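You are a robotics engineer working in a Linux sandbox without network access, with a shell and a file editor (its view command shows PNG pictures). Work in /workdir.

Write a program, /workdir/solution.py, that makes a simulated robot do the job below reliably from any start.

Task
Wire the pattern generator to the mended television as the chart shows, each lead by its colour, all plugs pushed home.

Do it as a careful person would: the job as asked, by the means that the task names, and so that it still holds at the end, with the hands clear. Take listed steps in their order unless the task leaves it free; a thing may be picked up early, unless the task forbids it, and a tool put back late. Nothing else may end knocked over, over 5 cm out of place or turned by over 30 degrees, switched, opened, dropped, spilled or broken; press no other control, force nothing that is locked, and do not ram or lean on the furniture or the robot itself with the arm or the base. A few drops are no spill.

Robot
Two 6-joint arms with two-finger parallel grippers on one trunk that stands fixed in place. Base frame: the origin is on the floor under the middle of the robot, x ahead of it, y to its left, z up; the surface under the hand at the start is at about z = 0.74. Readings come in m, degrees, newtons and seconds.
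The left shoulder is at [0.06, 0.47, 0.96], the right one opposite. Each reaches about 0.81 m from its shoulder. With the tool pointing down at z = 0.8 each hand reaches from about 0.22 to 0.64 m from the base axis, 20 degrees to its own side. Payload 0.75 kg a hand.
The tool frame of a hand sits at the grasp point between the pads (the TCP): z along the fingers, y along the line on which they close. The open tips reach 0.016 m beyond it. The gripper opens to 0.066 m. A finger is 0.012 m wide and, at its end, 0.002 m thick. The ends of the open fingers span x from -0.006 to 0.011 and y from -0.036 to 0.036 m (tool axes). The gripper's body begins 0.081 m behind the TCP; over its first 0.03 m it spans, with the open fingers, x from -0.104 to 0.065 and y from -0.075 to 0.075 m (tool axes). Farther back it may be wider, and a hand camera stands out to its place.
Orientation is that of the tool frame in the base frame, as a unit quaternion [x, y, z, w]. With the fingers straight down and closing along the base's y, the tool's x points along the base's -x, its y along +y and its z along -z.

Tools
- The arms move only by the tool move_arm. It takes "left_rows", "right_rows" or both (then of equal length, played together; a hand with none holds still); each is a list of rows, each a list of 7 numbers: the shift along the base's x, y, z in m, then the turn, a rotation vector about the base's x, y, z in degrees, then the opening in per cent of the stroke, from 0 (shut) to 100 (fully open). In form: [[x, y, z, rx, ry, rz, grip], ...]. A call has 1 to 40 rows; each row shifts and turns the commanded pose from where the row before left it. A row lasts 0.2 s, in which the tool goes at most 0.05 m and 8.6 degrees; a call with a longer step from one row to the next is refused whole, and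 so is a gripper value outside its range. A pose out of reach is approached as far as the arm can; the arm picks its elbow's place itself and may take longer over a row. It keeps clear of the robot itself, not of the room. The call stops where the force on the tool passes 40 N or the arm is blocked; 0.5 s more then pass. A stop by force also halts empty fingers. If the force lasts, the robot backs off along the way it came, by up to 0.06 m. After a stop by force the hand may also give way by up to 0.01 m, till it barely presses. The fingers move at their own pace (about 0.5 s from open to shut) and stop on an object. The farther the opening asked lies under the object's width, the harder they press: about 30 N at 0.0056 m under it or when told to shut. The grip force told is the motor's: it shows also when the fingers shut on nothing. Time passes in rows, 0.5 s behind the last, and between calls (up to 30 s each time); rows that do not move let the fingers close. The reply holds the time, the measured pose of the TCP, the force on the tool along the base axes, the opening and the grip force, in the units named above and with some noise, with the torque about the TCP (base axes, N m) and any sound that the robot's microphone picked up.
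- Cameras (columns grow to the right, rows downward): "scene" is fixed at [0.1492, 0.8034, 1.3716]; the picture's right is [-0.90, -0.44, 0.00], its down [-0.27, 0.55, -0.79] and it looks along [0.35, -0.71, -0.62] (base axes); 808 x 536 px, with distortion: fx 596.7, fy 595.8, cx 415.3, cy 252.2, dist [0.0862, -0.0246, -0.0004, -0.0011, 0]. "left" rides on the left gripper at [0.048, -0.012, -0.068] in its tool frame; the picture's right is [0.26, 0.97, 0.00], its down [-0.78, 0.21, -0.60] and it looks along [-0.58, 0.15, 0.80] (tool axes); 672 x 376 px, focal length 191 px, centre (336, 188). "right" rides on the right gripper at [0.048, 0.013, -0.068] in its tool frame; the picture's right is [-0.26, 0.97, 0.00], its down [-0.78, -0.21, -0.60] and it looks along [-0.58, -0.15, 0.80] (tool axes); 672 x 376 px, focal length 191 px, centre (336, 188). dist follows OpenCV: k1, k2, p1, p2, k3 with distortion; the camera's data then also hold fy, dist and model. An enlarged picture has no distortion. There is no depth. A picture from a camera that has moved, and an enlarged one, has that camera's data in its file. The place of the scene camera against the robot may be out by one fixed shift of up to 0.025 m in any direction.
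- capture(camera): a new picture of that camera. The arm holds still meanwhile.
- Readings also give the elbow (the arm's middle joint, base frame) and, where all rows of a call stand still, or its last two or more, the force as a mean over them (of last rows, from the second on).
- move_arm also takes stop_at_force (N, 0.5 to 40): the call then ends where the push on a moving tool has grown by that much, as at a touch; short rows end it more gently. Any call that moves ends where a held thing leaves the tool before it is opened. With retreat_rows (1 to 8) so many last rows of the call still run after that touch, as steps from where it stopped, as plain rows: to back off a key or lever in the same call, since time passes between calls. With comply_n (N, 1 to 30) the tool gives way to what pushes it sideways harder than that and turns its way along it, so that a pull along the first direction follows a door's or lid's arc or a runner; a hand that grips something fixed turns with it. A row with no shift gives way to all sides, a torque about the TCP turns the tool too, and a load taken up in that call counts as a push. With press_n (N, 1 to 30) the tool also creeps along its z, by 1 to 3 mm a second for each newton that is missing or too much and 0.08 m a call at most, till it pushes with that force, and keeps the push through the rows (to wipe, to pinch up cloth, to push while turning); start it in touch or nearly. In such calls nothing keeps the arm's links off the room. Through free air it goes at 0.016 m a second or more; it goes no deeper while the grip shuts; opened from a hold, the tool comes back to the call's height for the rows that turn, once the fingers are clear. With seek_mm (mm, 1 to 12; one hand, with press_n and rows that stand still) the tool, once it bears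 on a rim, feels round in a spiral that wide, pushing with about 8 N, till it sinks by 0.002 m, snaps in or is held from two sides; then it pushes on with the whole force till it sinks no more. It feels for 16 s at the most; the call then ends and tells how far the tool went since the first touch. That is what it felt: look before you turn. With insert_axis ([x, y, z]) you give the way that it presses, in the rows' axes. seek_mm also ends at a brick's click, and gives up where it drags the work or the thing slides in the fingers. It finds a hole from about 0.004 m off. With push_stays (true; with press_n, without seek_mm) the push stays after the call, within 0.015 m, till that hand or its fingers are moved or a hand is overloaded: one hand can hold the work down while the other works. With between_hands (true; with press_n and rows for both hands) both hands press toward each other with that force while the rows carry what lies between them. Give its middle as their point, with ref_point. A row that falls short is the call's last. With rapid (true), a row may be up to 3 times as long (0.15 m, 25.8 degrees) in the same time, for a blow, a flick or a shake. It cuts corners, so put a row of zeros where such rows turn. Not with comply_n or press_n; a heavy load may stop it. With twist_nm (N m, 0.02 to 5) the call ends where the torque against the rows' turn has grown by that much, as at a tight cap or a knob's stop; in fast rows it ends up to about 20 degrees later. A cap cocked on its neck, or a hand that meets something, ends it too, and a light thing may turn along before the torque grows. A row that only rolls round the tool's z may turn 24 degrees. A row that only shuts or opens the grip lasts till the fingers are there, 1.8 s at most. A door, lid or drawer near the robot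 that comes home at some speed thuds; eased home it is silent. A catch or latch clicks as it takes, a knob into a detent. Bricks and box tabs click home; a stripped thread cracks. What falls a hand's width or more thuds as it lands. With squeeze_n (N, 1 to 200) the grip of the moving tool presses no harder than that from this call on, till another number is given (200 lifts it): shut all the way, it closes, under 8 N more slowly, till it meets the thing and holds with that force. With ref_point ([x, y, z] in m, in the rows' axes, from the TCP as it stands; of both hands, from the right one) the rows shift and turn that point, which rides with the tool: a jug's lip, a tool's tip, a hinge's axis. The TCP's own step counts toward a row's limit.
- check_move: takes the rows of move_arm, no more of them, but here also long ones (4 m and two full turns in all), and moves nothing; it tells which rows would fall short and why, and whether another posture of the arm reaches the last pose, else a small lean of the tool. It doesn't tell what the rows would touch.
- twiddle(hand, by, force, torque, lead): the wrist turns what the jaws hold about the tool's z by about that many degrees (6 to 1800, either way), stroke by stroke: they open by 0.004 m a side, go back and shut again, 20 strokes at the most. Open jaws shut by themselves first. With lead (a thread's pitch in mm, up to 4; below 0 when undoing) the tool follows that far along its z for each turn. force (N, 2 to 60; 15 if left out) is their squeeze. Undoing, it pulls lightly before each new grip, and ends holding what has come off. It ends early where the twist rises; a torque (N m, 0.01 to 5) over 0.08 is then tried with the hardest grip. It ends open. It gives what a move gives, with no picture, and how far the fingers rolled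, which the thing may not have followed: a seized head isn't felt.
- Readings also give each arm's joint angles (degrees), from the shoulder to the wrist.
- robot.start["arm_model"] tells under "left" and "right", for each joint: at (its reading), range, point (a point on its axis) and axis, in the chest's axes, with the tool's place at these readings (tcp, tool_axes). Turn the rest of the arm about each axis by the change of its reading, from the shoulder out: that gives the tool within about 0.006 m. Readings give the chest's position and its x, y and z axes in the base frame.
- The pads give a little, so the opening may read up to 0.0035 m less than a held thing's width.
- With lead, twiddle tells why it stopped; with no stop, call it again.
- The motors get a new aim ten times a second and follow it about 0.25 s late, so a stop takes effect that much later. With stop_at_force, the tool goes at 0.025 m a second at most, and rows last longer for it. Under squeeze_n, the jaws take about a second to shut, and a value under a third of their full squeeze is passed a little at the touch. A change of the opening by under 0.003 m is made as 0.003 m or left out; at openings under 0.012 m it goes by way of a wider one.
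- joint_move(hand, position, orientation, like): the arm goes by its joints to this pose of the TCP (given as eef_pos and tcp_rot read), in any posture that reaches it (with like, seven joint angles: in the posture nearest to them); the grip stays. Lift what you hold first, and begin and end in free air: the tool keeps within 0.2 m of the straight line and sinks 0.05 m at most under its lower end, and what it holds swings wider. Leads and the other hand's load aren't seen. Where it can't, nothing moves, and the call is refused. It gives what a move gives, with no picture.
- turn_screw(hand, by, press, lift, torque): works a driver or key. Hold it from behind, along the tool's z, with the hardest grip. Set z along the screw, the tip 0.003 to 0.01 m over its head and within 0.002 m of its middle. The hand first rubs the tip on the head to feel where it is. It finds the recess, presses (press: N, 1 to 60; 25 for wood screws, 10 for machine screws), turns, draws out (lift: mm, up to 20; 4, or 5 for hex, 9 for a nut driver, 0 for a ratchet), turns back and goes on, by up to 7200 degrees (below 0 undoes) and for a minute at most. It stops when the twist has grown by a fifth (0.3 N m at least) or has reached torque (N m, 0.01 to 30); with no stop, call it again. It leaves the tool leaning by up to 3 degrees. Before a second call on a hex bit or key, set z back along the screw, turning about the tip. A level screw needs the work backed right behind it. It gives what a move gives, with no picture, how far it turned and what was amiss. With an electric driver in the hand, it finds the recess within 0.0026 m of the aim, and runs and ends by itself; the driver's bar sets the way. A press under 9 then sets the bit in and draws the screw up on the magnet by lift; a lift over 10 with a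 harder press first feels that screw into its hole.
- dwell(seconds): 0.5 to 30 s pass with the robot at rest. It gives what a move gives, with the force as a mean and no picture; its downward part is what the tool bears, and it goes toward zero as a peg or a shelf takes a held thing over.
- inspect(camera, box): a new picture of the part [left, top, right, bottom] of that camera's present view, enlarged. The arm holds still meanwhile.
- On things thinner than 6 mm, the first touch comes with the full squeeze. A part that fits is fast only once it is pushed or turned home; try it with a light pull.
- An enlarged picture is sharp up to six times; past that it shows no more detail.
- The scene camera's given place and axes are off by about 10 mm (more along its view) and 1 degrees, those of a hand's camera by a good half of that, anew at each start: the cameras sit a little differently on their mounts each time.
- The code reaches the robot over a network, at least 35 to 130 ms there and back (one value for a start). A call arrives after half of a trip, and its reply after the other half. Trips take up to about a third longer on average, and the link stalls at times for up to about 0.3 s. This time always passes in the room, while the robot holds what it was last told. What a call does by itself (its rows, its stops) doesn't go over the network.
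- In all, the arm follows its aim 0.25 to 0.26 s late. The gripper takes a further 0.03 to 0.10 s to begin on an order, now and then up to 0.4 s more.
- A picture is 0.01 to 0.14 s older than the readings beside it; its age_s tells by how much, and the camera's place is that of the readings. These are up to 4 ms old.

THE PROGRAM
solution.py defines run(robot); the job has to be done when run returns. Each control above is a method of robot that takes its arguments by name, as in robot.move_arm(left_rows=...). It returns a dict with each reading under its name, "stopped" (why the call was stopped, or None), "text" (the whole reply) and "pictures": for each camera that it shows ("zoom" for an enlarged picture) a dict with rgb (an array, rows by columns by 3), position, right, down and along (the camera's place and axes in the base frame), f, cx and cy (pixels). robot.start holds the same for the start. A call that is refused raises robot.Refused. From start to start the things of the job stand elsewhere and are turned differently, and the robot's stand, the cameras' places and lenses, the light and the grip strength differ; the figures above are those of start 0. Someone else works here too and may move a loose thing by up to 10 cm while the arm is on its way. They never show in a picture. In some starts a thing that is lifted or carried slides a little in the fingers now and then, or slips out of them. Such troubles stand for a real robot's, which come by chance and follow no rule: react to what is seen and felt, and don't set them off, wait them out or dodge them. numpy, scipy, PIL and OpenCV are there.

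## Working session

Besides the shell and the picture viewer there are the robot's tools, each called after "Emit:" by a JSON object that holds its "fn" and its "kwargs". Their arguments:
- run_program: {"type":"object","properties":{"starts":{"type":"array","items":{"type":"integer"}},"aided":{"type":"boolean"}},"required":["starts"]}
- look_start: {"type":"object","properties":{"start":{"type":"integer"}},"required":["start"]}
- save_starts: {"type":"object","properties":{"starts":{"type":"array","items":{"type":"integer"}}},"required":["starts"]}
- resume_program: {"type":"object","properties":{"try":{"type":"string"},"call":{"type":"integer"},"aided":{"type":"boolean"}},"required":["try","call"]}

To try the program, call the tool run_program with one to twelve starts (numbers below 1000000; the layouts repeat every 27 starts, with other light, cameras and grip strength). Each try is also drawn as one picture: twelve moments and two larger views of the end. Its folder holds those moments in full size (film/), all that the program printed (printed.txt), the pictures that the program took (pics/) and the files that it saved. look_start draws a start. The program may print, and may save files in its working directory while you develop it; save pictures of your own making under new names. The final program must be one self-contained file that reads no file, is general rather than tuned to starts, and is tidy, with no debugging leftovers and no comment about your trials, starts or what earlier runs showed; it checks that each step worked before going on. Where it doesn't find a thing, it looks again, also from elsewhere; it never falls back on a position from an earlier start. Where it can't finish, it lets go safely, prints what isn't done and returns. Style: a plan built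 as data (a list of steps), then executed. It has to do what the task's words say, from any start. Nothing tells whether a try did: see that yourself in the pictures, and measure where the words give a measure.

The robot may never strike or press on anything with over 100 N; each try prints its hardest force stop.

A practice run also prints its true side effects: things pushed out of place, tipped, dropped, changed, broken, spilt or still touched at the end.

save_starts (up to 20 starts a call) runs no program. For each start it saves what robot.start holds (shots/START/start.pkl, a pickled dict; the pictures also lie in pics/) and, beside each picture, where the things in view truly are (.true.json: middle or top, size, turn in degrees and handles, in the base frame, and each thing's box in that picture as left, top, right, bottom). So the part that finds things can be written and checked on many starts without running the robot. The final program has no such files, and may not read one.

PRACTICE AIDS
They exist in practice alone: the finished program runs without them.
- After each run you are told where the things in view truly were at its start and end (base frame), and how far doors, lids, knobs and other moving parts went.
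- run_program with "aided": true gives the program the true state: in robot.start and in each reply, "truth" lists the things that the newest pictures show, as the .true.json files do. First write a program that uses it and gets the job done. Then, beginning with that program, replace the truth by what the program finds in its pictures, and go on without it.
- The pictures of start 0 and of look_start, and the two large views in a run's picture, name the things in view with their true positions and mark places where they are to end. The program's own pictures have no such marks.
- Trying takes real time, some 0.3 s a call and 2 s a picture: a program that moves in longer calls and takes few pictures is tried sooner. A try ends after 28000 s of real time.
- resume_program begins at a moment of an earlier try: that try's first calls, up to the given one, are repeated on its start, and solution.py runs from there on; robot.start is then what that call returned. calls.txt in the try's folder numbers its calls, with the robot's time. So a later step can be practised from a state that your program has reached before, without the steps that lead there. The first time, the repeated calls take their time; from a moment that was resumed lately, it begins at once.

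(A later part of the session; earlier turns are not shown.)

Emit:
{"fn": "run_program", "kwargs": {"starts": [300,302,303,305,308,309,311,312,313,315,317,318]}}

```text
start 300: the program ran to its end; ended at 1183 s after 764 calls; force stops 0; side effects: none; picture: runs/055_start300/film.png
truly, at the start (base frame, m): yellow lead middle [0.375, 0.051, 0.742]; yellow plug middle [0.397, 0.34, 0.746], turned -178.0 degrees; yellow plug middle [0.369, -0.239, 0.746], turned -4.0 degrees; white lead middle [0.292, -0.026, 0.742]; white plug middle [0.292, 0.265, 0.746], turned 0.0 degrees; white plug middle [0.294, -0.317, 0.746], turned -2.0 degrees; red lead middle [0.445, -0.082, 0.743]; red plug middle [0.414, 0.205, 0.746], turned -172.0 degrees; red plug middle [0.482, -0.369, 0.746], turned 4.0 degrees; black lead middle [0.397, 0.102, 0.746]; black plug middle [0.331, 0.384, 0.747], turned -167.0 degrees; black plug middle [0.479, -0.176, 0.747], turned 10.0 degrees; pattern generator middle [0.553, 0.136, 0.788], turned -78.0 degrees
truly, at the end (base frame, m): yellow lead middle [0.351, 0.029, 0.762]; yellow plug middle [0.45, 0.191, 0.795], turned -78.0 degrees; yellow plug middle [0.501, -0.12, 0.795], turned 87.0 degrees; white lead middle [0.351, 0.001, 0.762]; white plug middle [0.457, 0.157, 0.795], turned -52.0 degrees; white plug middle [0.499, -0.155, 0.795], turned -95.0 degrees; red lead middle [0.355, -0.035, 0.768]; red plug middle [0.463, 0.122, 0.795], turned -77.0 degrees; red plug middle [0.498, -0.19, 0.795], turned -95.0 degrees; black lead middle [0.356, 0.029, 0.765]; black plug middle [0.471, 0.078, 0.795], turned -62.0 degrees; black plug middle [0.503, -0.075, 0.795], turned -95.0 degrees
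Could not connect the black lead in AERIAL of the television: its plug doesn't go home.
Could not connect the black lead in AERIAL of the television: its plug is no longer where it was seen.
All eight plugs are home, as the chart shows.

start 302: the program ran to its end; ended at 1111 s after 691 calls; force stops 0; side effects: none; picture: runs/055_start302/film.png
truly, at the start (base frame, m): yellow lead middle [0.406, -0.059, 0.742]; yellow plug middle [0.436, 0.229, 0.746], turned -9.0 degrees; yellow plug middle [0.364, -0.345, 0.746], turned 176.0 degrees; white lead middle [0.23, 0.088, 0.742]; white plug middle [0.233, 0.379, 0.746], turned -1.0 degrees; white plug middle [0.229, -0.203, 0.746], turned -3.0 degrees; red lead middle [0.382, 0.083, 0.743]; red plug middle [0.343, 0.369, 0.746], turned 8.0 degrees; red plug middle [0.426, -0.201, 0.746], turned -167.0 degrees; black lead middle [0.315, -0.014, 0.742]; black plug middle [0.315, 0.274, 0.747], turned -1.0 degrees; black plug middle [0.317, -0.303, 0.747], turned 0.0 degrees; mended television middle [0.621, -0.097, 0.862], turned -86.0 degrees; pattern generator middle [0.579, 0.189, 0.788], turned -79.0 degrees
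truly, at the end (base frame, m): yellow lead middle [0.35, 0.059, 0.76]; yellow plug middle [0.467, -0.069, 0.795], turned 127.0 degrees; white lead middle [0.344, 0.044, 0.767]; white plug middle [0.483, 0.211, 0.795], turned -78.0 degrees; white plug middle [0.47, -0.104, 0.795], turned -87.0 degrees; red lead middle [0.351, 0.018, 0.761]; red plug middle [0.49, 0.177, 0.795], turned 67.0 degrees; red plug middle [0.472, -0.139, 0.795], turned 96.0 degrees; black lead middle [0.338, 0.042, 0.762]; black plug middle [0.496, 0.132, 0.794], turned -72.0 degrees; black plug middle [0.462, -0.024, 0.794], turned -89.0 degrees; blue fuse pack middle [0.322, -0.64, 0.751], turned -84.0 degrees; green battery pack middle [0.452, -0.64, 0.749], turned -95.0 degrees; brown flat box lid flap middle [0.402, -0.734, 0.741], turned to 0.0 degrees (shut 90.0, open 0.0); brown flat box left lid wing middle [0.286, -0.832, 0.741], turned to 0.0 degrees (shut 90.0, open 0.0); brown flat box lid middle [0.402, -0.835, 0.741], turned to 0.0 degrees (shut 90.0, open 0.0)
truly, parts that move: brown flat box lid flap turns from 90 (shut) to 0 (open) degrees: 0 at the start, 0 to 0 on the way, 0 at the end; brown flat box left lid wing turns from 90 (shut) to 0 (open) degrees: 0 at the start, 0 to 0 on the way, 0 at the end; brown flat box lid turns from 90 (shut) to 0 (open) degrees: 0 at the start, 0 to 0 on the way, 0 at the end
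All eight plugs are home, as the chart shows.

start 303: the program ran to its end; ended at 1118 s after 673 calls; force stops 0; side effects: none; picture: runs/055_start303/film.png
truly, at the start (base frame, m): yellow lead middle [0.445, -0.03, 0.742]; yellow plug middle [0.393, 0.257, 0.746], turned 8.0 degrees; yellow plug middle [0.499, -0.315, 0.746], turned 8.0 degrees; white lead middle [0.34, -0.173, 0.742]; white plug middle [0.291, 0.114, 0.746], turned 9.0 degrees; white plug middle [0.39, -0.459, 0.746], turned 8.0 degrees; red lead middle [0.475, -0.105, 0.743]; red plug middle [0.49, 0.186, 0.746], turned 178.0 degrees; red plug middle [0.463, -0.395, 0.746], turned -3.0 degrees; black lead middle [0.412, -0.208, 0.742]; black plug middle [0.391, 0.08, 0.747], turned 3.0 degrees; black plug middle [0.435, -0.495, 0.747], turned 4.0 degrees; mended television middle [0.684, -0.29, 0.862], turned -99.0 degrees; pattern generator middle [0.609, 0.036, 0.788], turned -83.0 degrees
truly, at the end (base frame, m): yellow lead middle [0.426, -0.047, 0.761]; yellow plug middle [0.51, 0.099, 0.795], turned -82.0 degrees; yellow plug middle [0.54, -0.228, 0.795], turned 82.0 degrees; white lead middle [0.393, -0.104, 0.763]; white plug middle [0.513, 0.064, 0.795], turned -85.0 degrees; white plug middle [0.535, -0.263, 0.795], turned -100.0 degrees; red lead middle [0.429, -0.134, 0.766]; red plug middle [0.519, 0.029, 0.795], turned -82.0 degrees; red plug middle [0.531, -0.298, 0.795], turned -100.0 degrees; black lead middle [0.439, -0.134, 0.768]; black plug middle [0.522, -0.016, 0.796], turned 104.0 degrees; black plug middle [0.545, -0.184, 0.795], turned 82.0 degrees; blue fuse pack middle [0.372, -0.79, 0.751], turned -84.0 degrees; green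 battery pack middle [0.502, -0.79, 0.749], turned -95.0 degrees
truly, parts that move: brown flat box lid flap turns from 90 (shut) to 0 (open) degrees: 0 at the start, 0 to 0 on the way, 0 at the end
All eight plugs are home, as the chart shows.

start 305: the program ran to its end; ended at 1179 s after 713 calls; force stops 0; side effects: none; picture: runs/055_start305/film.png
truly, at the start (base frame, m): yellow lead middle [0.459, -0.133, 0.743]; yellow plug middle [0.444, 0.149, 0.746], turned -12.0 degrees; white lead middle [0.375, -0.077, 0.742]; white plug middle [0.321, 0.209, 0.746], turned 10.0 degrees; white plug middle [0.431, -0.362, 0.746], turned 9.0 degrees; red lead middle [0.466, -0.064, 0.743]; red plug middle [0.472, 0.222, 0.746], turned -1.0 degrees; black lead middle [0.388, 0.091, 0.743]; black plug middle [0.423, 0.374, 0.747], turned 176.0 degrees; black plug middle [0.362, -0.188, 0.747], turned 7.0 degrees; pattern generator middle [0.613, 0.123, 0.788], turned -106.0 degrees; mended television middle [0.681, -0.179, 0.862], turned -100.0 degrees
truly, at the end (base frame, m): yellow lead middle [0.418, 0.058, 0.761]; yellow plug middle [0.548, 0.22, 0.795], turned -105.0 degrees; yellow plug middle [0.539, -0.114, 0.795], turned -97.0 degrees; white lead middle [0.413, 0.029, 0.765]; white plug middle [0.538, 0.186, 0.795], turned -105.0 degrees; white plug middle [0.534, -0.148, 0.795], turned 81.0 degrees; red lead middle [0.41, 0.008, 0.76]; red plug middle [0.527, 0.153, 0.795], turned 73.0 degrees; red plug middle [0.528, -0.183, 0.795], turned -101.0 degrees; black lead middle [0.395, 0.048, 0.76]; black plug middle [0.513, 0.111, 0.794], turned -85.0 degrees; black plug middle [0.545, -0.069, 0.794], turned 85.0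 degrees; blue fuse pack middle [0.372, -0.69, 0.751], turned -84.0 degrees; green battery pack middle [0.502, -0.69, 0.749], turned -95.0 degrees; brown flat box lid flap middle [0.452, -0.784, 0.741], turned to 0.0 degrees (shut 90.0, open 0.0)
truly, parts that move: brown flat box lid flap turns from 90 (shut) to 0 (open) degrees: 0 at the start, 0 to 0 on the way, 0 at the end
All eight plugs are home, as the chart shows.

start 308: the program ran to its end; ended at 1176 s after 741 calls; force stops 0; side effects: none; picture: runs/055_start308/film.png
truly, at the start (base frame, m): yellow lead middle [0.369, 0.014, 0.742]; yellow plug middle [0.418, 0.299, 0.746], turned 176.0 degrees; yellow plug middle [0.331, -0.272, 0.746], turned -10.0 degrees; white lead middle [0.289, -0.184, 0.743]; white plug middle [0.235, 0.1, 0.746], turned 179.0 degrees; white plug middle [0.348, -0.467, 0.746], turned 11.0 degrees; red lead middle [0.391, -0.156, 0.743]; red plug middle [0.397, 0.128, 0.746], turned 178.0 degrees; red plug middle [0.396, -0.441, 0.746], turned -5.0 degrees; black lead middle [0.263, 0.034, 0.742]; black plug middle [0.266, 0.322, 0.747], turned -2.0 degrees; black plug middle [0.262, -0.254, 0.747], turned 0.0 degrees; pattern generator middle [0.559, 0.104, 0.788], turned -87.0 degrees; mended television middle [0.558, -0.222, 0.862], turned -101.0 degrees; wiring chart middle [0.692, 0.144, 0.88], turned -91.0 degrees
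truly, at the end (base frame, m): yellow lead middle [0.315, 0.022, 0.761]; yellow plug middle [0.465, 0.174, 0.795], turned -86.0 degrees; yellow plug middle [0.418, -0.153, 0.795], turned 80.0 degrees; white lead middle [0.31, -0.01, 0.762]; white plug middle [0.467, 0.139, 0.795], turned -86.0 degrees; white plug middle [0.412, -0.188, 0.795], turned -103.0 degrees; red lead middle [0.316, -0.032, 0.761]; red plug middle [0.468, 0.105, 0.795], turned 91.0 degrees; red plug middle [0.405, -0.222, 0.795], turned -103.0 degrees; black lead middle [0.306, -0.001, 0.764]; black plug middle [0.468, 0.06, 0.795], turned -90.0 degrees; black plug middle [0.425, -0.109, 0.794], turned -105.0 degrees; blue fuse pack middle [0.272, -0.74, 0.751], turned -84.0 degrees; green battery pack middle [0.402, -0.74, 0.749], turned -95.0 degrees; mended television middle [0.558, -0.222, 0.862], turned -101.0 degrees; brown flat box lid flap middle [0.352, -0.834, 0.741], turned to 0.0 degrees (shut 90.0, open 0.0)
truly, parts that move: brown flat box lid flap turns from 90 (shut) to 0 (open) degrees: 0 at the start, 0 to 0 on the way, 0 at the end
All eight plugs are home, as the chart shows.

start 309: the program ran to its end; ended at 1191 s after 755 calls; force stops 0; side effects: none; picture: runs/055_start309/film.png
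truly, at the start (base frame, m): yellow lead middle [0.462, -0.145, 0.742]; yellow plug middle [0.5, 0.139, 0.746], turned -22.0 degrees; yellow plug middle [0.467, -0.436, 0.746], turned -1.0 degrees; white lead middle [0.319, -0.05, 0.742]; white plug middle [0.361, 0.238, 0.746], turned -9.0 degrees; white plug middle [0.278, -0.338, 0.746], turned 177.0 degrees; red lead middle [0.406, -0.027, 0.742]; red plug middle [0.476, 0.255, 0.746], turned 168.0 degrees; red plug middle [0.338, -0.31, 0.746], turned 167.0 degrees; black lead middle [0.296, 0.031, 0.742]; black plug middle [0.321, 0.318, 0.747], turned -5.0 degrees; black plug middle [0.275, -0.257, 0.747], turned -1.0 degrees; pattern generator middle [0.619, 0.093, 0.788], turned -86.0 degrees; mended television middle [0.63, -0.234, 0.862], turned -101.0 degrees; wiring chart middle [0.758, 0.1, 0.88], turned -89.0 degrees
truly, at the end (base frame, m): yellow lead middle [0.382, -0.002, 0.761]; yellow plug middle [0.524, 0.162, 0.795], turned -85.0 degrees; yellow plug middle [0.491, -0.166, 0.795], turned -102.0 degrees; white lead middle [0.374, -0.032, 0.762]; white plug middle [0.527, 0.127, 0.795], turned -3.0 degrees; red lead middle [0.378, -0.048, 0.761]; red plug middle [0.528, 0.092, 0.795], turned 92.0 degrees; black lead middle [0.369, -0.02, 0.764]; black plug middle [0.529, 0.047, 0.795], turned 95.0 degrees; black plug middle [0.496, -0.121, 0.794], turned 83.0 degrees; blue fuse pack middle [0.322, -0.74, 0.751], turned -84.0 degrees; brown flat box lid flap middle [0.402, -0.834, 0.741], turned to 0.0 degrees (shut 90.0, open 0.0)
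truly, parts that move: brown flat box lid flap turns from 90 (shut) to 0 (open) degrees: 0 at the start, 0 to 0 on the way, 0 at the end
All eight plugs are home, as the chart shows.

start 311: the program ran to its end; ended at 975 s after 636 calls; force stops 0; side effects: none; picture: runs/055_start311/film.png
truly, at the start (base frame, m): yellow lead middle [0.322, 0.065, 0.742]; yellow plug middle [0.367, 0.35, 0.746], turned -172.0 degrees; yellow plug middle [0.296, -0.222, 0.746], turned -6.0 degrees; white lead middle [0.302, -0.034, 0.745]; white plug middle [0.318, 0.253, 0.746], turned 1.0 degrees; white plug middle [0.245, -0.316, 0.746], turned 170.0 degrees; red lead middle [0.434, 0.026, 0.742]; red plug middle [0.481, 0.313, 0.746], turned 173.0 degrees; red plug middle [0.388, -0.261, 0.746], turned 172.0 degrees; black lead middle [0.36, -0.109, 0.744]; black plug middle [0.313, 0.175, 0.748], turned -1.0 degrees; black plug middle [0.388, -0.397, 0.747], turned -175.0 degrees; pattern generator middle [0.624, 0.117, 0.788], turned -87.0 degrees; mended television middle [0.635, -0.189, 0.862], turned -101.0 degrees; wiring chart middle [0.752, 0.211, 0.88], turned -90.0 degrees
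truly, at the end (base frame, m): yellow lead middle [0.379, 0.048, 0.761]; yellow plug middle [0.529, 0.187, 0.795], turned -85.0 degrees; yellow plug middle [0.494, -0.121, 0.795], turned -136.0 degrees; white lead middle [0.377, 0.003, 0.766]; white plug middle [0.532, 0.152, 0.795], turned -85.0 degrees; white plug middle [0.487, -0.156, 0.795], turned -102.0 degrees; red lead middle [0.389, -0.011, 0.76]; red plug middle [0.534, 0.117, 0.795], turned -86.0 degrees; red plug middle [0.482, -0.19, 0.795], turned -103.0 degrees; black lead middle [0.397, -0.055, 0.767]; black plug middle [0.533, 0.072, 0.794], turned -82.0 degrees; black plug middle [0.501, -0.078, 0.795], turned -100.0 degrees; green battery pack middle [0.452, -0.69, 0.749], turned -95.0 degrees; brown flat box lid flap middle [0.402, -0.784, 0.741], turned to 0.0 degrees (shut 90.0, open 0.0); brown flat box left lid wing middle [0.287, -0.882, 0.741], turned to 0.0 degrees (shut 90.0, open 0.0)
truly, parts that move: brown flat box lid flap turns from 90 (shut) to 0 (open) degrees: 0 at the start, 0 to 0 on the way, 0 at the end; brown flat box left lid wing turns from 90 (shut) to 0 (open) degrees: 0 at the start, 0 to 0 on the way, 0 at the end
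All eight plugs are home, as the chart shows.

start 312: the program ran to its end; ended at 1167 s after 717 calls; force stops 0; side effects: none; picture: runs/055_start312/film.png
truly, at the start (base frame, m): yellow lead middle [0.476, -0.176, 0.742]; yellow plug middle [0.424, 0.109, 0.746], turned 10.0 degrees; yellow plug middle [0.532, -0.461, 0.746], turned 8.0 degrees; white lead middle [0.334, -0.015, 0.742]; white plug middle [0.363, 0.274, 0.746], turned -6.0 degrees; white plug middle [0.307, -0.305, 0.746], turned -8.0 degrees; red lead middle [0.413, -0.025, 0.742]; red plug middle [0.431, 0.265, 0.746], turned 179.0 degrees; red plug middle [0.398, -0.316, 0.746], turned 178.0 degrees; black lead middle [0.462, -0.203, 0.748]; black plug middle [0.501, 0.084, 0.747], turned 177.0 degrees; black plug middle [0.442, -0.492, 0.746], turned -6.0 degrees; pattern generator middle [0.601, 0.089, 0.788], turned -89.0 degrees
truly, at the end (base frame, m): yellow lead middle [0.383, -0.008, 0.76]; yellow plug middle [0.509, 0.162, 0.795], turned 90.0 degrees; yellow plug middle [0.49, -0.167, 0.795], turned -88.0 degrees; white lead middle [0.374, -0.036, 0.763]; white plug middle [0.51, 0.127, 0.795], turned -86.0 degrees; white plug middle [0.493, -0.201, 0.795], turned -88.0 degrees; red lead middle [0.38, -0.065, 0.761]; red plug middle [0.511, 0.092, 0.795], turned -86.0 degrees; red plug middle [0.495, -0.236, 0.795], turned 95.0 degrees; black lead middle [0.386, -0.1, 0.765]; black plug middle [0.509, 0.047, 0.794], turned -46.0 degrees; black plug middle [0.485, -0.122, 0.795], turned -89.0 degrees; blue fuse pack middle [0.372, -0.74, 0.751], turned -84.0 degrees; green battery pack middle [0.502, -0.74, 0.749], turned -95.0 degrees;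 brown flat box lid flap middle [0.452, -0.834, 0.741], turned to 0.0 degrees (shut 90.0, open 0.0)
truly, parts that move: brown flat box lid flap turns from 90 (shut) to 0 (open) degrees: 0 at the start, 0 to 0 on the way, 0 at the end
All eight plugs are home, as the chart shows.

start 313: the program ran to its end; ended at 1082 s after 675 calls; force stops 0; side effects: none; picture: runs/055_start313/film.png
truly, at the start (base frame, m): yellow lead middle [0.382, -0.026, 0.744]; yellow plug middle [0.381, 0.259, 0.746], turned -178.0 degrees; yellow plug middle [0.387, -0.311, 0.746], turned 2.0 degrees; white lead middle [0.257, -0.059, 0.742]; white plug middle [0.272, 0.231, 0.746], turned -3.0 degrees; white plug middle [0.244, -0.35, 0.746], turned -5.0 degrees; red lead middle [0.363, 0.088, 0.743]; red plug middle [0.361, 0.371, 0.746], turned -1.0 degrees; red plug middle [0.383, -0.189, 0.746], turned -145.0 degrees; black lead middle [0.317, -0.059, 0.742]; black plug middle [0.328, 0.229, 0.747], turned -3.0 degrees; black plug middle [0.308, -0.348, 0.747], turned -3.0 degrees; pattern generator middle [0.596, 0.095, 0.788], turned -93.0 degrees; mended television middle [0.622, -0.203, 0.862], turned -103.0 degrees; wiring chart middle [0.741, 0.205, 0.88], turned -94.0 degrees
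truly, at the end (base frame, m): yellow lead middle [0.367, 0.019, 0.761]; yellow plug middle [0.51, 0.175, 0.795], turned -92.0 degrees; yellow plug middle [0.484, -0.129, 0.795], turned 78.0 degrees; white lead middle [0.364, -0.009, 0.765]; white plug middle [0.508, 0.141, 0.795], turned -92.0 degrees; white plug middle [0.476, -0.164, 0.795], turned -101.0 degrees; red lead middle [0.365, -0.006, 0.76]; red plug middle [0.507, 0.106, 0.795], turned -92.0 degrees; red plug middle [0.469, -0.198, 0.795], turned -105.0 degrees; black lead middle [0.355, 0.013, 0.76]; black plug middle [0.502, 0.061, 0.794], turned -82.0 degrees; black plug middle [0.491, -0.085, 0.794], turned -107.0 degrees; blue fuse pack middle [0.322, -0.69, 0.751], turned -84.0 degrees; green battery pack middle [0.452, -0.69, 0.749], turned -95.0 degrees; brown flat box lid flap middle [0.402, -0.784, 0.741], turned to 0.0 degrees (shut 90.0, open 0.0); brown flat box left lid wing middle [0.286, -0.882, 0.741], turned to 0.0 degrees (shut 90.0, open 0.0)
truly, parts that move: brown flat box lid flap turns from 90 (shut) to 0 (open) degrees: 0 at the start, 0 to 0 on the way, 0 at the end; brown flat box lid turns from 90 (shut) to 0 (open) degrees: 0 at the start, 0 to 0 on the way, 0 at the end; brown flat box left lid wing turns from 90 (shut) to 0 (open) degrees: 0 at the start, 0 to 0 on the way, 0 at the end
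All eight plugs are home, as the chart shows.

start 315: the program ran to its end; ended at 1135 s after 661 calls; force stops 0; side effects: none; picture: runs/055_start315/film.png
truly, at the start (base frame, m): yellow lead middle [0.422, -0.072, 0.744]; yellow plug middle [0.43, 0.216, 0.746], turned -12.0 degrees; yellow plug middle [0.412, -0.359, 0.746], turned 168.0 degrees; white lead middle [0.307, 0.074, 0.742]; white plug middle [0.323, 0.364, 0.746], turned -3.0 degrees; white plug middle [0.293, -0.217, 0.746], turned -5.0 degrees; red lead middle [0.41, 0.049, 0.744]; red plug middle [0.427, 0.336, 0.746], turned 1.0 degrees; red plug middle [0.459, -0.223, 0.746], turned -147.0 degrees; black lead middle [0.415, -0.112, 0.742]; black plug middle [0.37, 0.172, 0.747], turned 7.0 degrees; black plug middle [0.462, -0.396, 0.747], turned 8.0 degrees; pattern generator middle [0.625, 0.154, 0.788], turned -66.0 degrees; mended television middle [0.65, -0.169, 0.862], turned -91.0 degrees
truly, at the end (base frame, m): yellow lead middle [0.392, -0.017, 0.76]; yellow plug middle [0.511, 0.185, 0.795], turned -60.0 degrees; yellow plug middle [0.5, -0.127, 0.795], turned -93.0 degrees; white lead middle [0.381, -0.017, 0.764]; white plug middle [0.526, 0.154, 0.795], turned -65.0 degrees; white plug middle [0.498, -0.162, 0.795], turned -92.0 degrees; red lead middle [0.403, -0.019, 0.762]; red plug middle [0.54, 0.122, 0.795], turned -65.0 degrees; red plug middle [0.498, -0.197, 0.795], turned -92.0 degrees; black lead middle [0.408, -0.061, 0.765]; black plug middle [0.557, 0.08, 0.794], turned -62.0 degrees; black plug middle [0.498, -0.082, 0.795], turned -91.0 degrees
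truly, parts that move: brown flat box lid flap turns from 90 (shut) to 0 (open) degrees: 0 at the start, 0 to 0 on the way, 0 at the end
All eight plugs are home, as the chart shows.

start 317: the program ran to its end; ended at 1159 s after 688 calls; force stops 0; side effects: none; picture: runs/055_start317/film.png
truly, at the start (base frame, m): yellow lead middle [0.357, -0.023, 0.742]; yellow plug middle [0.357, 0.265, 0.746], turned -5.0 degrees; yellow plug middle [0.367, -0.314, 0.746], turned -3.0 degrees; white lead middle [0.305, -0.112, 0.744]; white plug middle [0.281, 0.172, 0.746], turned 4.0 degrees; white plug middle [0.302, -0.395, 0.746], turned -179.0 degrees; red lead middle [0.399, 0.068, 0.742]; red plug middle [0.386, 0.358, 0.746], turned -141.0 degrees; red plug middle [0.412, -0.223, 0.746], turned -176.0 degrees; black lead middle [0.32, -0.013, 0.742]; black plug middle [0.329, 0.273, 0.747], turned -4.0 degrees; black plug middle [0.317, -0.296, 0.747], turned 8.0 degrees; mended television middle [0.612, -0.187, 0.862], turned -95.0 degrees; pattern generator middle [0.561, 0.128, 0.788], turned -69.0 degrees
truly, at the end (base frame, m): yellow lead middle [0.332, -0.011, 0.762]; yellow plug middle [0.45, 0.166, 0.795], turned -68.0 degrees; yellow plug middle [0.465, -0.133, 0.795], turned -96.0 degrees; white lead middle [0.333, -0.054, 0.764]; white plug middle [0.461, 0.132, 0.795], turned -67.0 degrees; white plug middle [0.463, -0.168, 0.795], turned -97.0 degrees; red lead middle [0.34, -0.033, 0.761]; red plug middle [0.474, 0.1, 0.795], turned -69.0 degrees; red plug middle [0.459, -0.203, 0.795], turned -97.0 degrees; black lead middle [0.337, -0.022, 0.762]; black plug middle [0.489, 0.058, 0.794], turned -55.0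 degrees; black plug middle [0.467, -0.088, 0.794], turned -100.0 degrees; blue fuse pack middle [0.322, -0.69, 0.751], turned -84.0 degrees; green battery pack middle [0.452, -0.69, 0.749], turned -95.0 degrees; brown flat box lid flap middle [0.402, -0.784, 0.741], turned to 0.0 degrees (shut 90.0, open 0.0); brown flat box left lid wing middle [0.287, -0.882, 0.741], turned to 0.0 degrees (shut 90.0, open 0.0)
truly, parts that move: brown flat box left lid wing turns from 90 (shut) to 0 (open) degrees: 0 at the start, 0 to 0 on the way, 0 at the end; brown flat box lid turns from 90 (shut) to 0 (open) degrees: 0 at the start, 0 to 0 on the way, 0 at the end; brown flat box lid flap turns from 90 (shut) to 0 (open) degrees: 0 at the start, 0 to 0 on the way, 0 at the end
All eight plugs are home, as the chart shows.

start 318: the program ran to its end; ended at 1222 s after 751 calls; force stops 0; side effects: none; picture: runs/055_start318/film.png
truly, at the start (base frame, m): yellow lead middle [0.451, -0.033, 0.743]; yellow plug middle [0.523, 0.25, 0.746], turned 169.0 degrees; yellow plug middle [0.39, -0.318, 0.746], turned -14.0 degrees; white lead middle [0.329, -0.069, 0.742]; white plug middle [0.336, 0.222, 0.746], turned -2.0 degrees; white plug middle [0.324, -0.36, 0.746], turned -4.0 degrees; red lead middle [0.468, -0.051, 0.742]; red plug middle [0.477, 0.233, 0.746], turned -12.0 degrees; red plug middle [0.46, -0.338, 0.746], turned -179.0 degrees; black lead middle [0.37, -0.187, 0.742]; black plug middle [0.362, 0.101, 0.747], turned 1.0 degrees; black plug middle [0.38, -0.476, 0.747], turned 1.0 degrees; pattern generator middle [0.613, 0.053, 0.788], turned -94.0 degrees; mended television middle [0.667, -0.275, 0.862], turned -103.0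 degrees
truly, at the end (base frame, m): yellow lead middle [0.402, -0.033, 0.76]; yellow plug middle [0.529, 0.136, 0.795], turned -93.0 degrees; yellow plug middle [0.528, -0.203, 0.795], turned -104.0 degrees; white lead middle [0.394, -0.054, 0.764]; white plug middle [0.528, 0.101, 0.795], turned -93.0 degrees; white plug middle [0.52, -0.237, 0.795], turned 111.0 degrees; red lead middle [0.392, -0.082, 0.762]; red plug middle [0.523, 0.066, 0.795], turned 84.0 degrees; red plug middle [0.512, -0.271, 0.795], turned 79.0 degrees; black lead middle [0.393, -0.089, 0.763]; black plug middle [0.518, 0.022, 0.795], turned 82.0 degrees; black plug middle [0.536, -0.158, 0.794], turned 81.0 degrees; mended television middle [0.667, -0.275, 0.862], turned -103.0 degrees
All eight plugs are home, as the chart shows.
```

```bash
cd /workdir/dev && cmp /workdir/solution.py final_055.py && echo same; python ends.py 55 300 302 303 305 308 309 && cp /tmp/o.png /tmp/e1.png; python ends.py 55 311 312 313 315 317 318 && cp /tmp/o.png /tmp/e2.png; cat ends.py; cat seq.py
```

```text
same
# last close-ups of the eight sockets, from a try's own pictures folder
from util import *
import sys,glob
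run=int(sys.argv[1]); rows=[]
for st in map(int,sys.argv[2:]):
    F=sorted(glob.glob(f'/workdir/runs/{run:03d}_start{st}/pics/*_zoom.png'),key=lambda f:int(f.split('/')[-1].split('_')[0]))[-16:][1::2]
    for f in F:
        im=gam(cv2.imread(f)[...,::-1],.8)[:,110:560]; im=cv2.resize(im,(192,160),interpolation=cv2.INTER_AREA)
        cv2.putText(im,str(st),(2,154),0,.5,(255,0,255),1); rows.append(im)
save('/tmp/o.png',grid(rows,8))
# pictures of a try between two robot times
from util import *
import sys,glob
run,st,a,b=map(int,sys.argv[1:5]); step=int(sys.argv[5]) if len(sys.argv)>5 else 1
d=f'/workdir/runs/{run:03d}_start{st}'
C=[l.split() for l in open(d+'/calls.txt')]; P=[(int(c[0]),float(c[1])) for c in C if c[3] in('inspect','capture')]
F=sorted([f for f in glob.glob(d+'/pics/*.png') if not f.split('/')[-1].startswith('000')],key=lambda f:int(f.split('/')[-1].split('_')[0]))
print(len(P),len(F)); ims=[]
for (n,t),f in list(zip(P,F)):
    if a<=t<=b:
        im=cv2.resize(gam(cv2.imread(f)[...,::-1],.75),(256,143),interpolation=cv2.INTER_AREA); cv2.putText(im,'%d %.0fs'%(n,t),(2,12),0,.45,(255,0,255),1); ims.append(im)
ims=ims[::step]; print(len(ims)); save('/tmp/o.png',grid(ims[:42],6))
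```

View /tmp/e1.png

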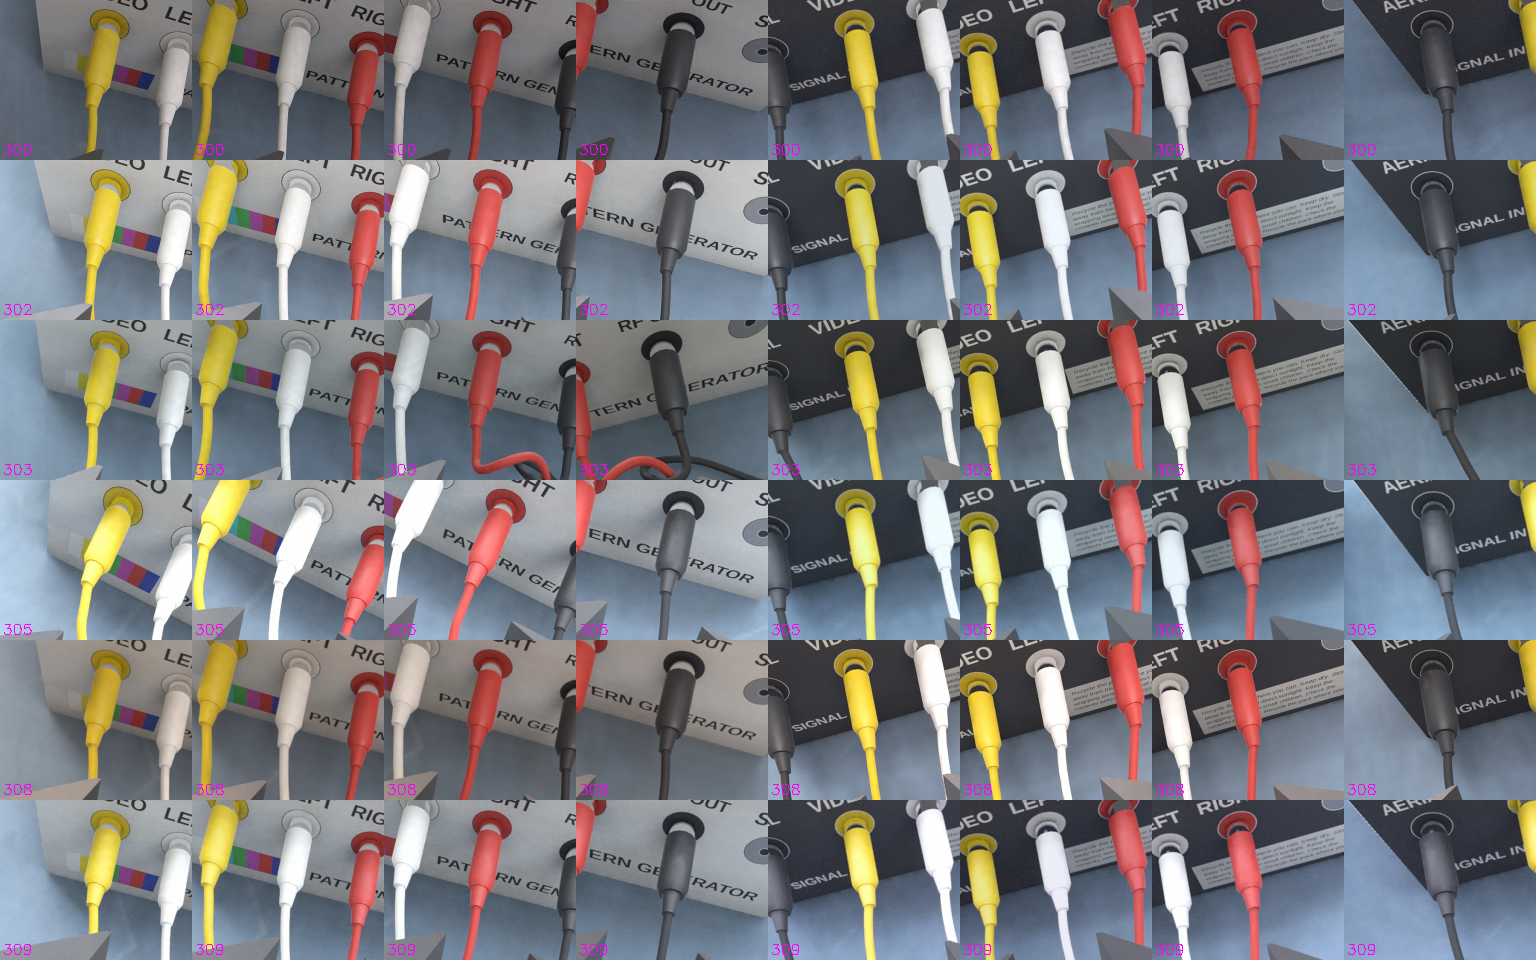

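View /tmp/e2.png

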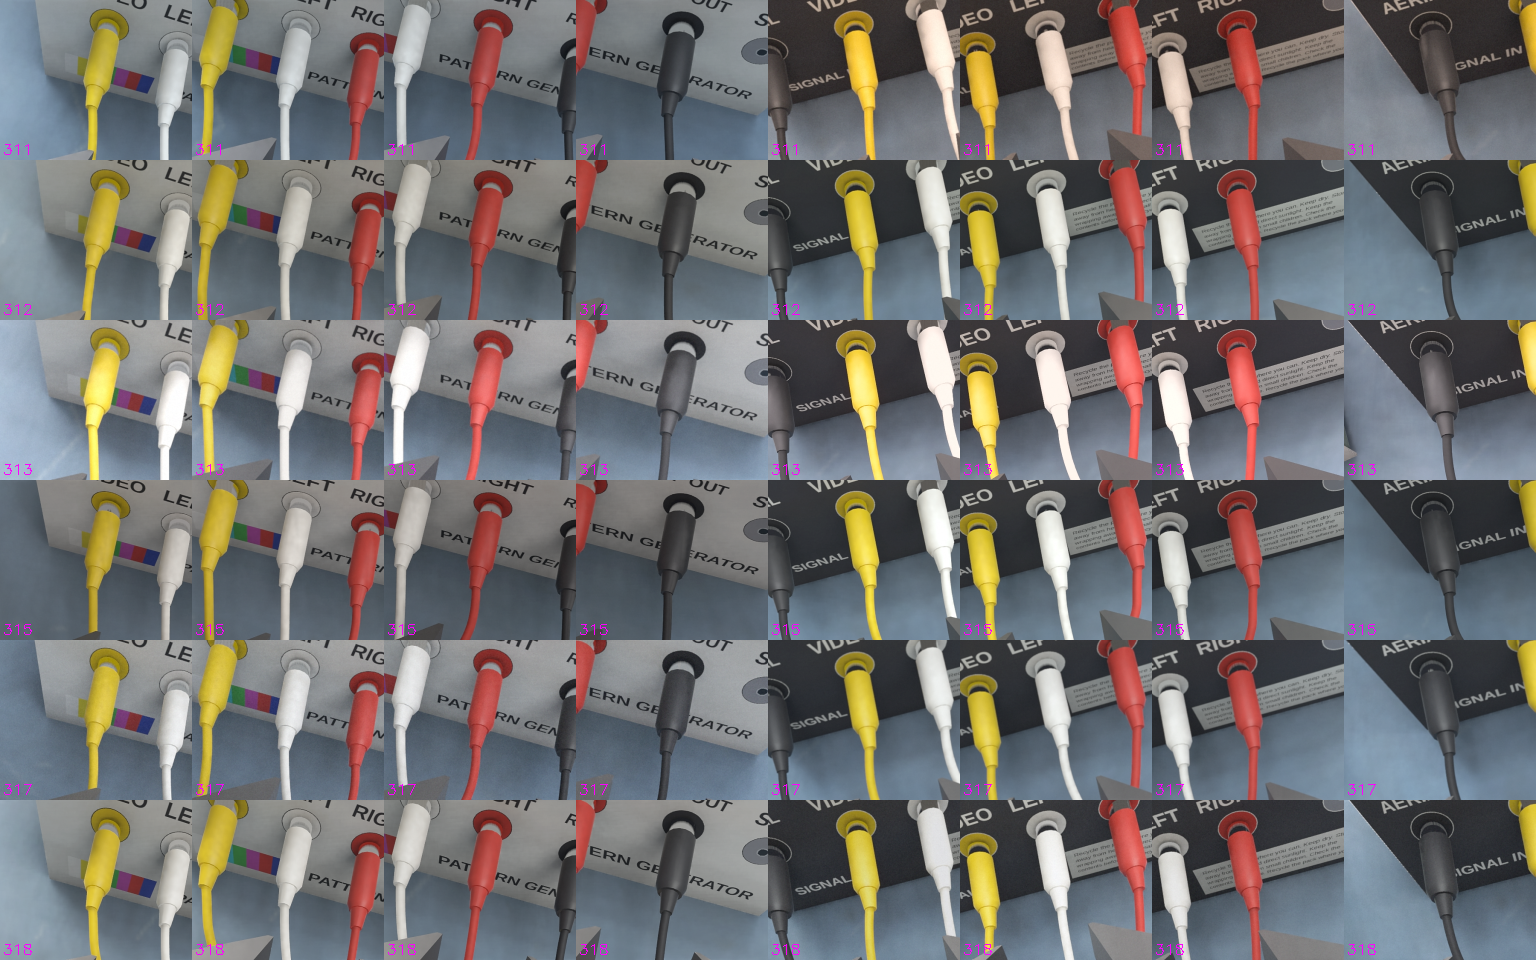

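```bash
cd /workdir/runs/055_start300; ls; cat printed.txt; wc -l calls.txt; sed -n 1,260p calls.txt | cut -c1-110
```

```text
calls.txt
film
film.png
pics
printed.txt
solution.py
Could not connect the black lead in AERIAL of the television: its plug doesn't go home.
Could not connect the black lead in AERIAL of the television: its plug is no longer where it was seen.
All eight plugs are home, as the chart shows.
764 calls.txt
1 4.2 s move_arm
2 4.3 s capture
3 4.4 s inspect
4 7.2 s move_arm
5 11.2 s move_arm
6 11.4 s capture
7 11.5 s inspect
8 14.4 s move_arm
9 19.5 s move_arm
10 19.6 s capture
11 21.3 s inspect
12 26.6 s move_arm
13 30.4 s move_arm
14 30.5 s capture
15 32.1 s inspect
16 36.2 s move_arm
17 42.5 s move_arm
18 42.7 s inspect
19 45.0 s move_arm
20 45.1 s inspect
21 49.4 s move_arm
22 49.5 s inspect
23 53.7 s move_arm
24 53.9 s inspect
25 55.9 s move_arm
26 56.0 s inspect
27 59.7 s move_arm
28 59.8 s inspect
29 64.0 s move_arm
30 64.1 s inspect
31 68.0 s move_arm
32 73.4 s move_arm
33 73.5 s inspect
34 76.3 s move_arm
35 76.4 s inspect
36 80.1 s move_arm
37 80.2 s inspect
38 83.5 s move_arm
39 83.6 s inspect
40 88.7 s move_arm
41 88.8 s inspect
42 92.2 s move_arm
43 92.3 s inspect
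44 96.0 s move_arm
45 96.1 s inspect
46 98.8 s move_arm
47 101.9 s move_arm
48 102.0 s capture
49 102.2 s inspect
50 102.7 s inspect
51 103.2 s inspect
52 103.7 s inspect
53 104.2 s inspect
54 106.2 s inspect
55 110.6 s move_arm
56 110.7 s capture
57 110.8 s inspect
58 111.3 s inspect
59 113.2 s inspect
60 114.9 s inspect
61 116.6 s inspect
62 122.0 s move_arm
63 125.6 s move_arm
64 125.7 s capture
65 125.9 s inspect
66 127.6 s inspect
67 129.3 s inspect
68 134.2 s move_arm
69 137.3 s move_arm
70 137.4 s capture
71 137.6 s inspect
72 145.2 s inspect
73 151.6 s move_arm
74 151.7 s capture
75 156.3 s move_arm
76 159.3 s move_arm
77 159.4 s capture
78 159.6 s inspect
79 160.2 s inspect
80 163.3 s move_arm
81 163.4 s capture
82 163.6 s inspect
83 165.6 s move_arm
84 167.1 s move_arm
85 167.2 s inspect
86 168.5 s move_arm
87 169.5 s move_arm
88 170.5 s move_arm
89 171.5 s move_arm
90 172.6 s move_arm
91 173.6 s move_arm
92 174.6 s move_arm
93 175.6 s move_arm
94 176.9 s move_arm
95 178.3 s move_arm
96 179.9 s move_arm
97 180.0 s inspect
98 183.9 s move_arm
99 184.0 s inspect
100 186.2 s move_arm
101 187.8 s move_arm
102 187.9 s inspect
103 188.2 s inspect
104 189.6 s move_arm
105 190.6 s move_arm
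106 191.7 s move_arm
107 192.7 s move_arm
108 192.8 s inspect
109 193.0 s inspect
110 194.5 s move_arm
111 195.5 s move_arm
112 196.5 s move_arm
113 197.6 s move_arm
114 198.6 s move_arm
115 200.2 s move_arm
116 201.8 s move_arm
117 203.4 s move_arm
118 205.1 s move_arm
119 206.9 s move_arm
120 208.7 s move_arm
121 208.8 s inspect
122 209.1 s inspect
123 210.7 s move_arm
124 212.6 s move_arm
125 214.6 s move_arm
126 214.7 s inspect
127 215.1 s inspect
128 217.4 s move_arm
129 217.5 s inspect
130 218.7 s move_arm
131 219.7 s move_arm
132 220.7 s move_arm
133 221.8 s move_arm
134 223.0 s move_arm
135 224.2 s move_arm
136 226.0 s move_arm
137 227.7 s move_arm
138 227.8 s inspect
139 228.2 s inspect
140 230.5 s move_arm
141 230.7 s inspect
142 231.8 s move_arm
143 232.8 s move_arm
144 233.8 s move_arm
145 234.9 s move_arm
146 236.1 s move_arm
147 237.3 s move_arm
148 239.1 s move_arm
149 240.8 s move_arm
150 240.9 s inspect
151 241.3 s inspect
152 243.6 s move_arm
153 243.7 s inspect
154 244.8 s move_arm
155 245.9 s move_arm
156 246.9 s move_arm
157 247.9 s move_arm
158 249.1 s move_arm
159 250.8 s move_arm
160 252.7 s move_arm
161 254.3 s move_arm
162 254.4 s inspect
163 254.9 s inspect
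164 257.4 s move_arm
165 257.5 s inspect
166 258.6 s move_arm
167 259.7 s move_arm
168 260.7 s move_arm
169 261.7 s move_arm
170 262.9 s move_arm
171 264.6 s move_arm
172 266.2 s move_arm
173 268.0 s move_arm
174 268.1 s inspect
175 269.5 s move_arm
176 271.1 s move_arm
177 271.2 s capture
178 273.9 s move_arm
179 275.7 s move_arm
180 277.1 s move_arm
181 278.3 s move_arm
182 279.6 s move_arm
183 281.6 s move_arm
184 287.1 s move_arm
185 291.1 s move_arm
186 291.2 s capture
187 291.4 s inspect
188 293.9 s move_arm
189 295.4 s move_arm
190 295.5 s inspect
191 296.6 s move_arm
192 297.6 s move_arm
193 298.6 s move_arm
194 299.7 s move_arm
195 300.7 s move_arm
196 301.7 s move_arm
197 302.7 s move_arm
198 304.0 s move_arm
199 305.6 s move_arm
200 307.2 s move_arm
201 307.3 s inspect
202 307.6 s capture
203 311.1 s move_arm
204 313.0 s move_arm
205 314.4 s move_arm
206 315.6 s move_arm
207 316.9 s move_arm
208 318.9 s move_arm
209 320.3 s move_arm
210 320.4 s capture
211 320.6 s inspect
212 322.4 s move_arm
213 323.8 s move_arm
214 323.9 s inspect
215 325.1 s move_arm
216 326.1 s move_arm
217 327.2 s move_arm
218 328.2 s move_arm
219 329.2 s move_arm
220 330.2 s move_arm
221 331.3 s move_arm
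222 332.3 s move_arm
223 333.5 s move_arm
224 335.1 s move_arm
225 336.8 s move_arm
226 336.9 s inspect
227 340.9 s move_arm
228 341.0 s inspect
229 343.0 s move_arm
230 344.6 s move_arm
231 344.7 s inspect
232 344.9 s inspect
233 346.1 s move_arm
234 347.2 s move_arm
235 348.2 s move_arm
236 349.2 s move_arm
237 349.3 s inspect
238 349.6 s inspect
239 350.7 s move_arm
240 351.8 s move_arm
241 352.8 s move_arm
242 353.8 s move_arm
243 354.8 s move_arm
244 356.4 s move_arm
245 358.1 s move_arm
246 359.7 s move_arm
247 361.3 s move_arm
248 363.1 s move_arm
249 363.2 s inspect
250 363.4 s inspect
251 364.8 s move_arm
252 366.6 s move_arm
253 368.2 s move_arm
254 368.3 s inspect
255 368.8 s inspect
256 370.7 s move_arm
257 370.8 s inspect
258 371.9 s move_arm
259 373.0 s move_arm
260 374.0 s move_arm
```

```bash
cd /workdir/dev && python seq.py 55 300 160 372 && cp /tmp/o.png /tmp/e3.png
```

```text
224 224
45
```

View /tmp/e3.png

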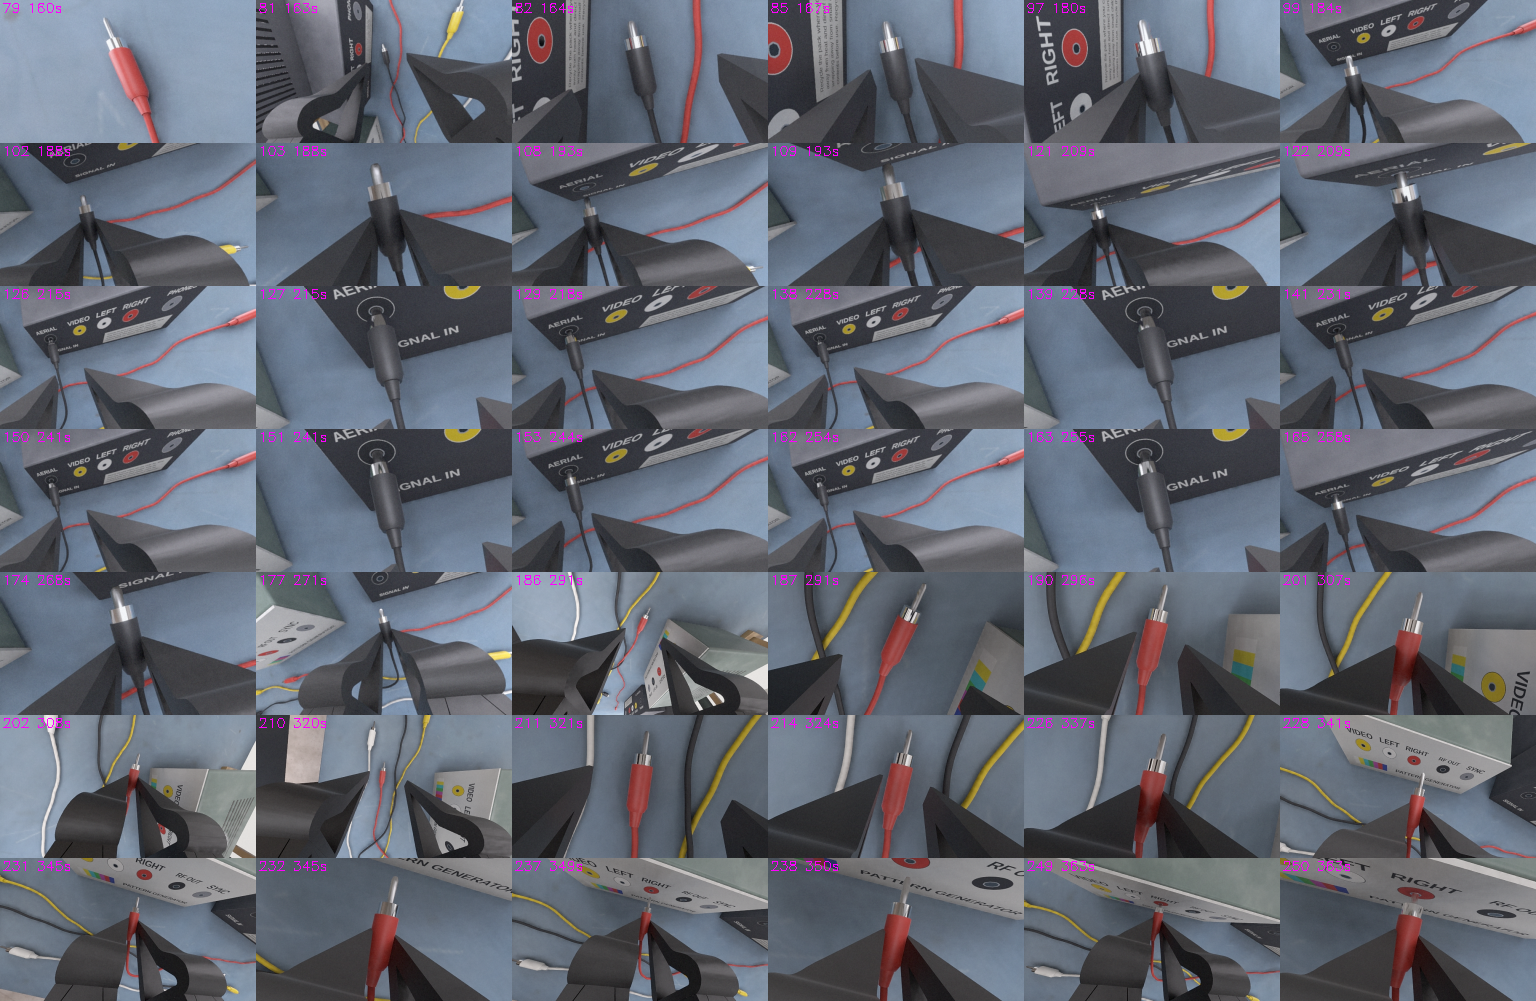

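```bash
cd /workdir/dev && tail -1 /workdir/runs/055_start300/calls.txt; python seq.py 55 300 372 1200 3 && cp /tmp/o.png /tmp/e4.png; grep -n "no longer where" /workdir/solution.py
```

```text
764 1182.7 s move_arm
224 224
45
1740:                raise Trouble("its plug is no longer where it was seen")
```

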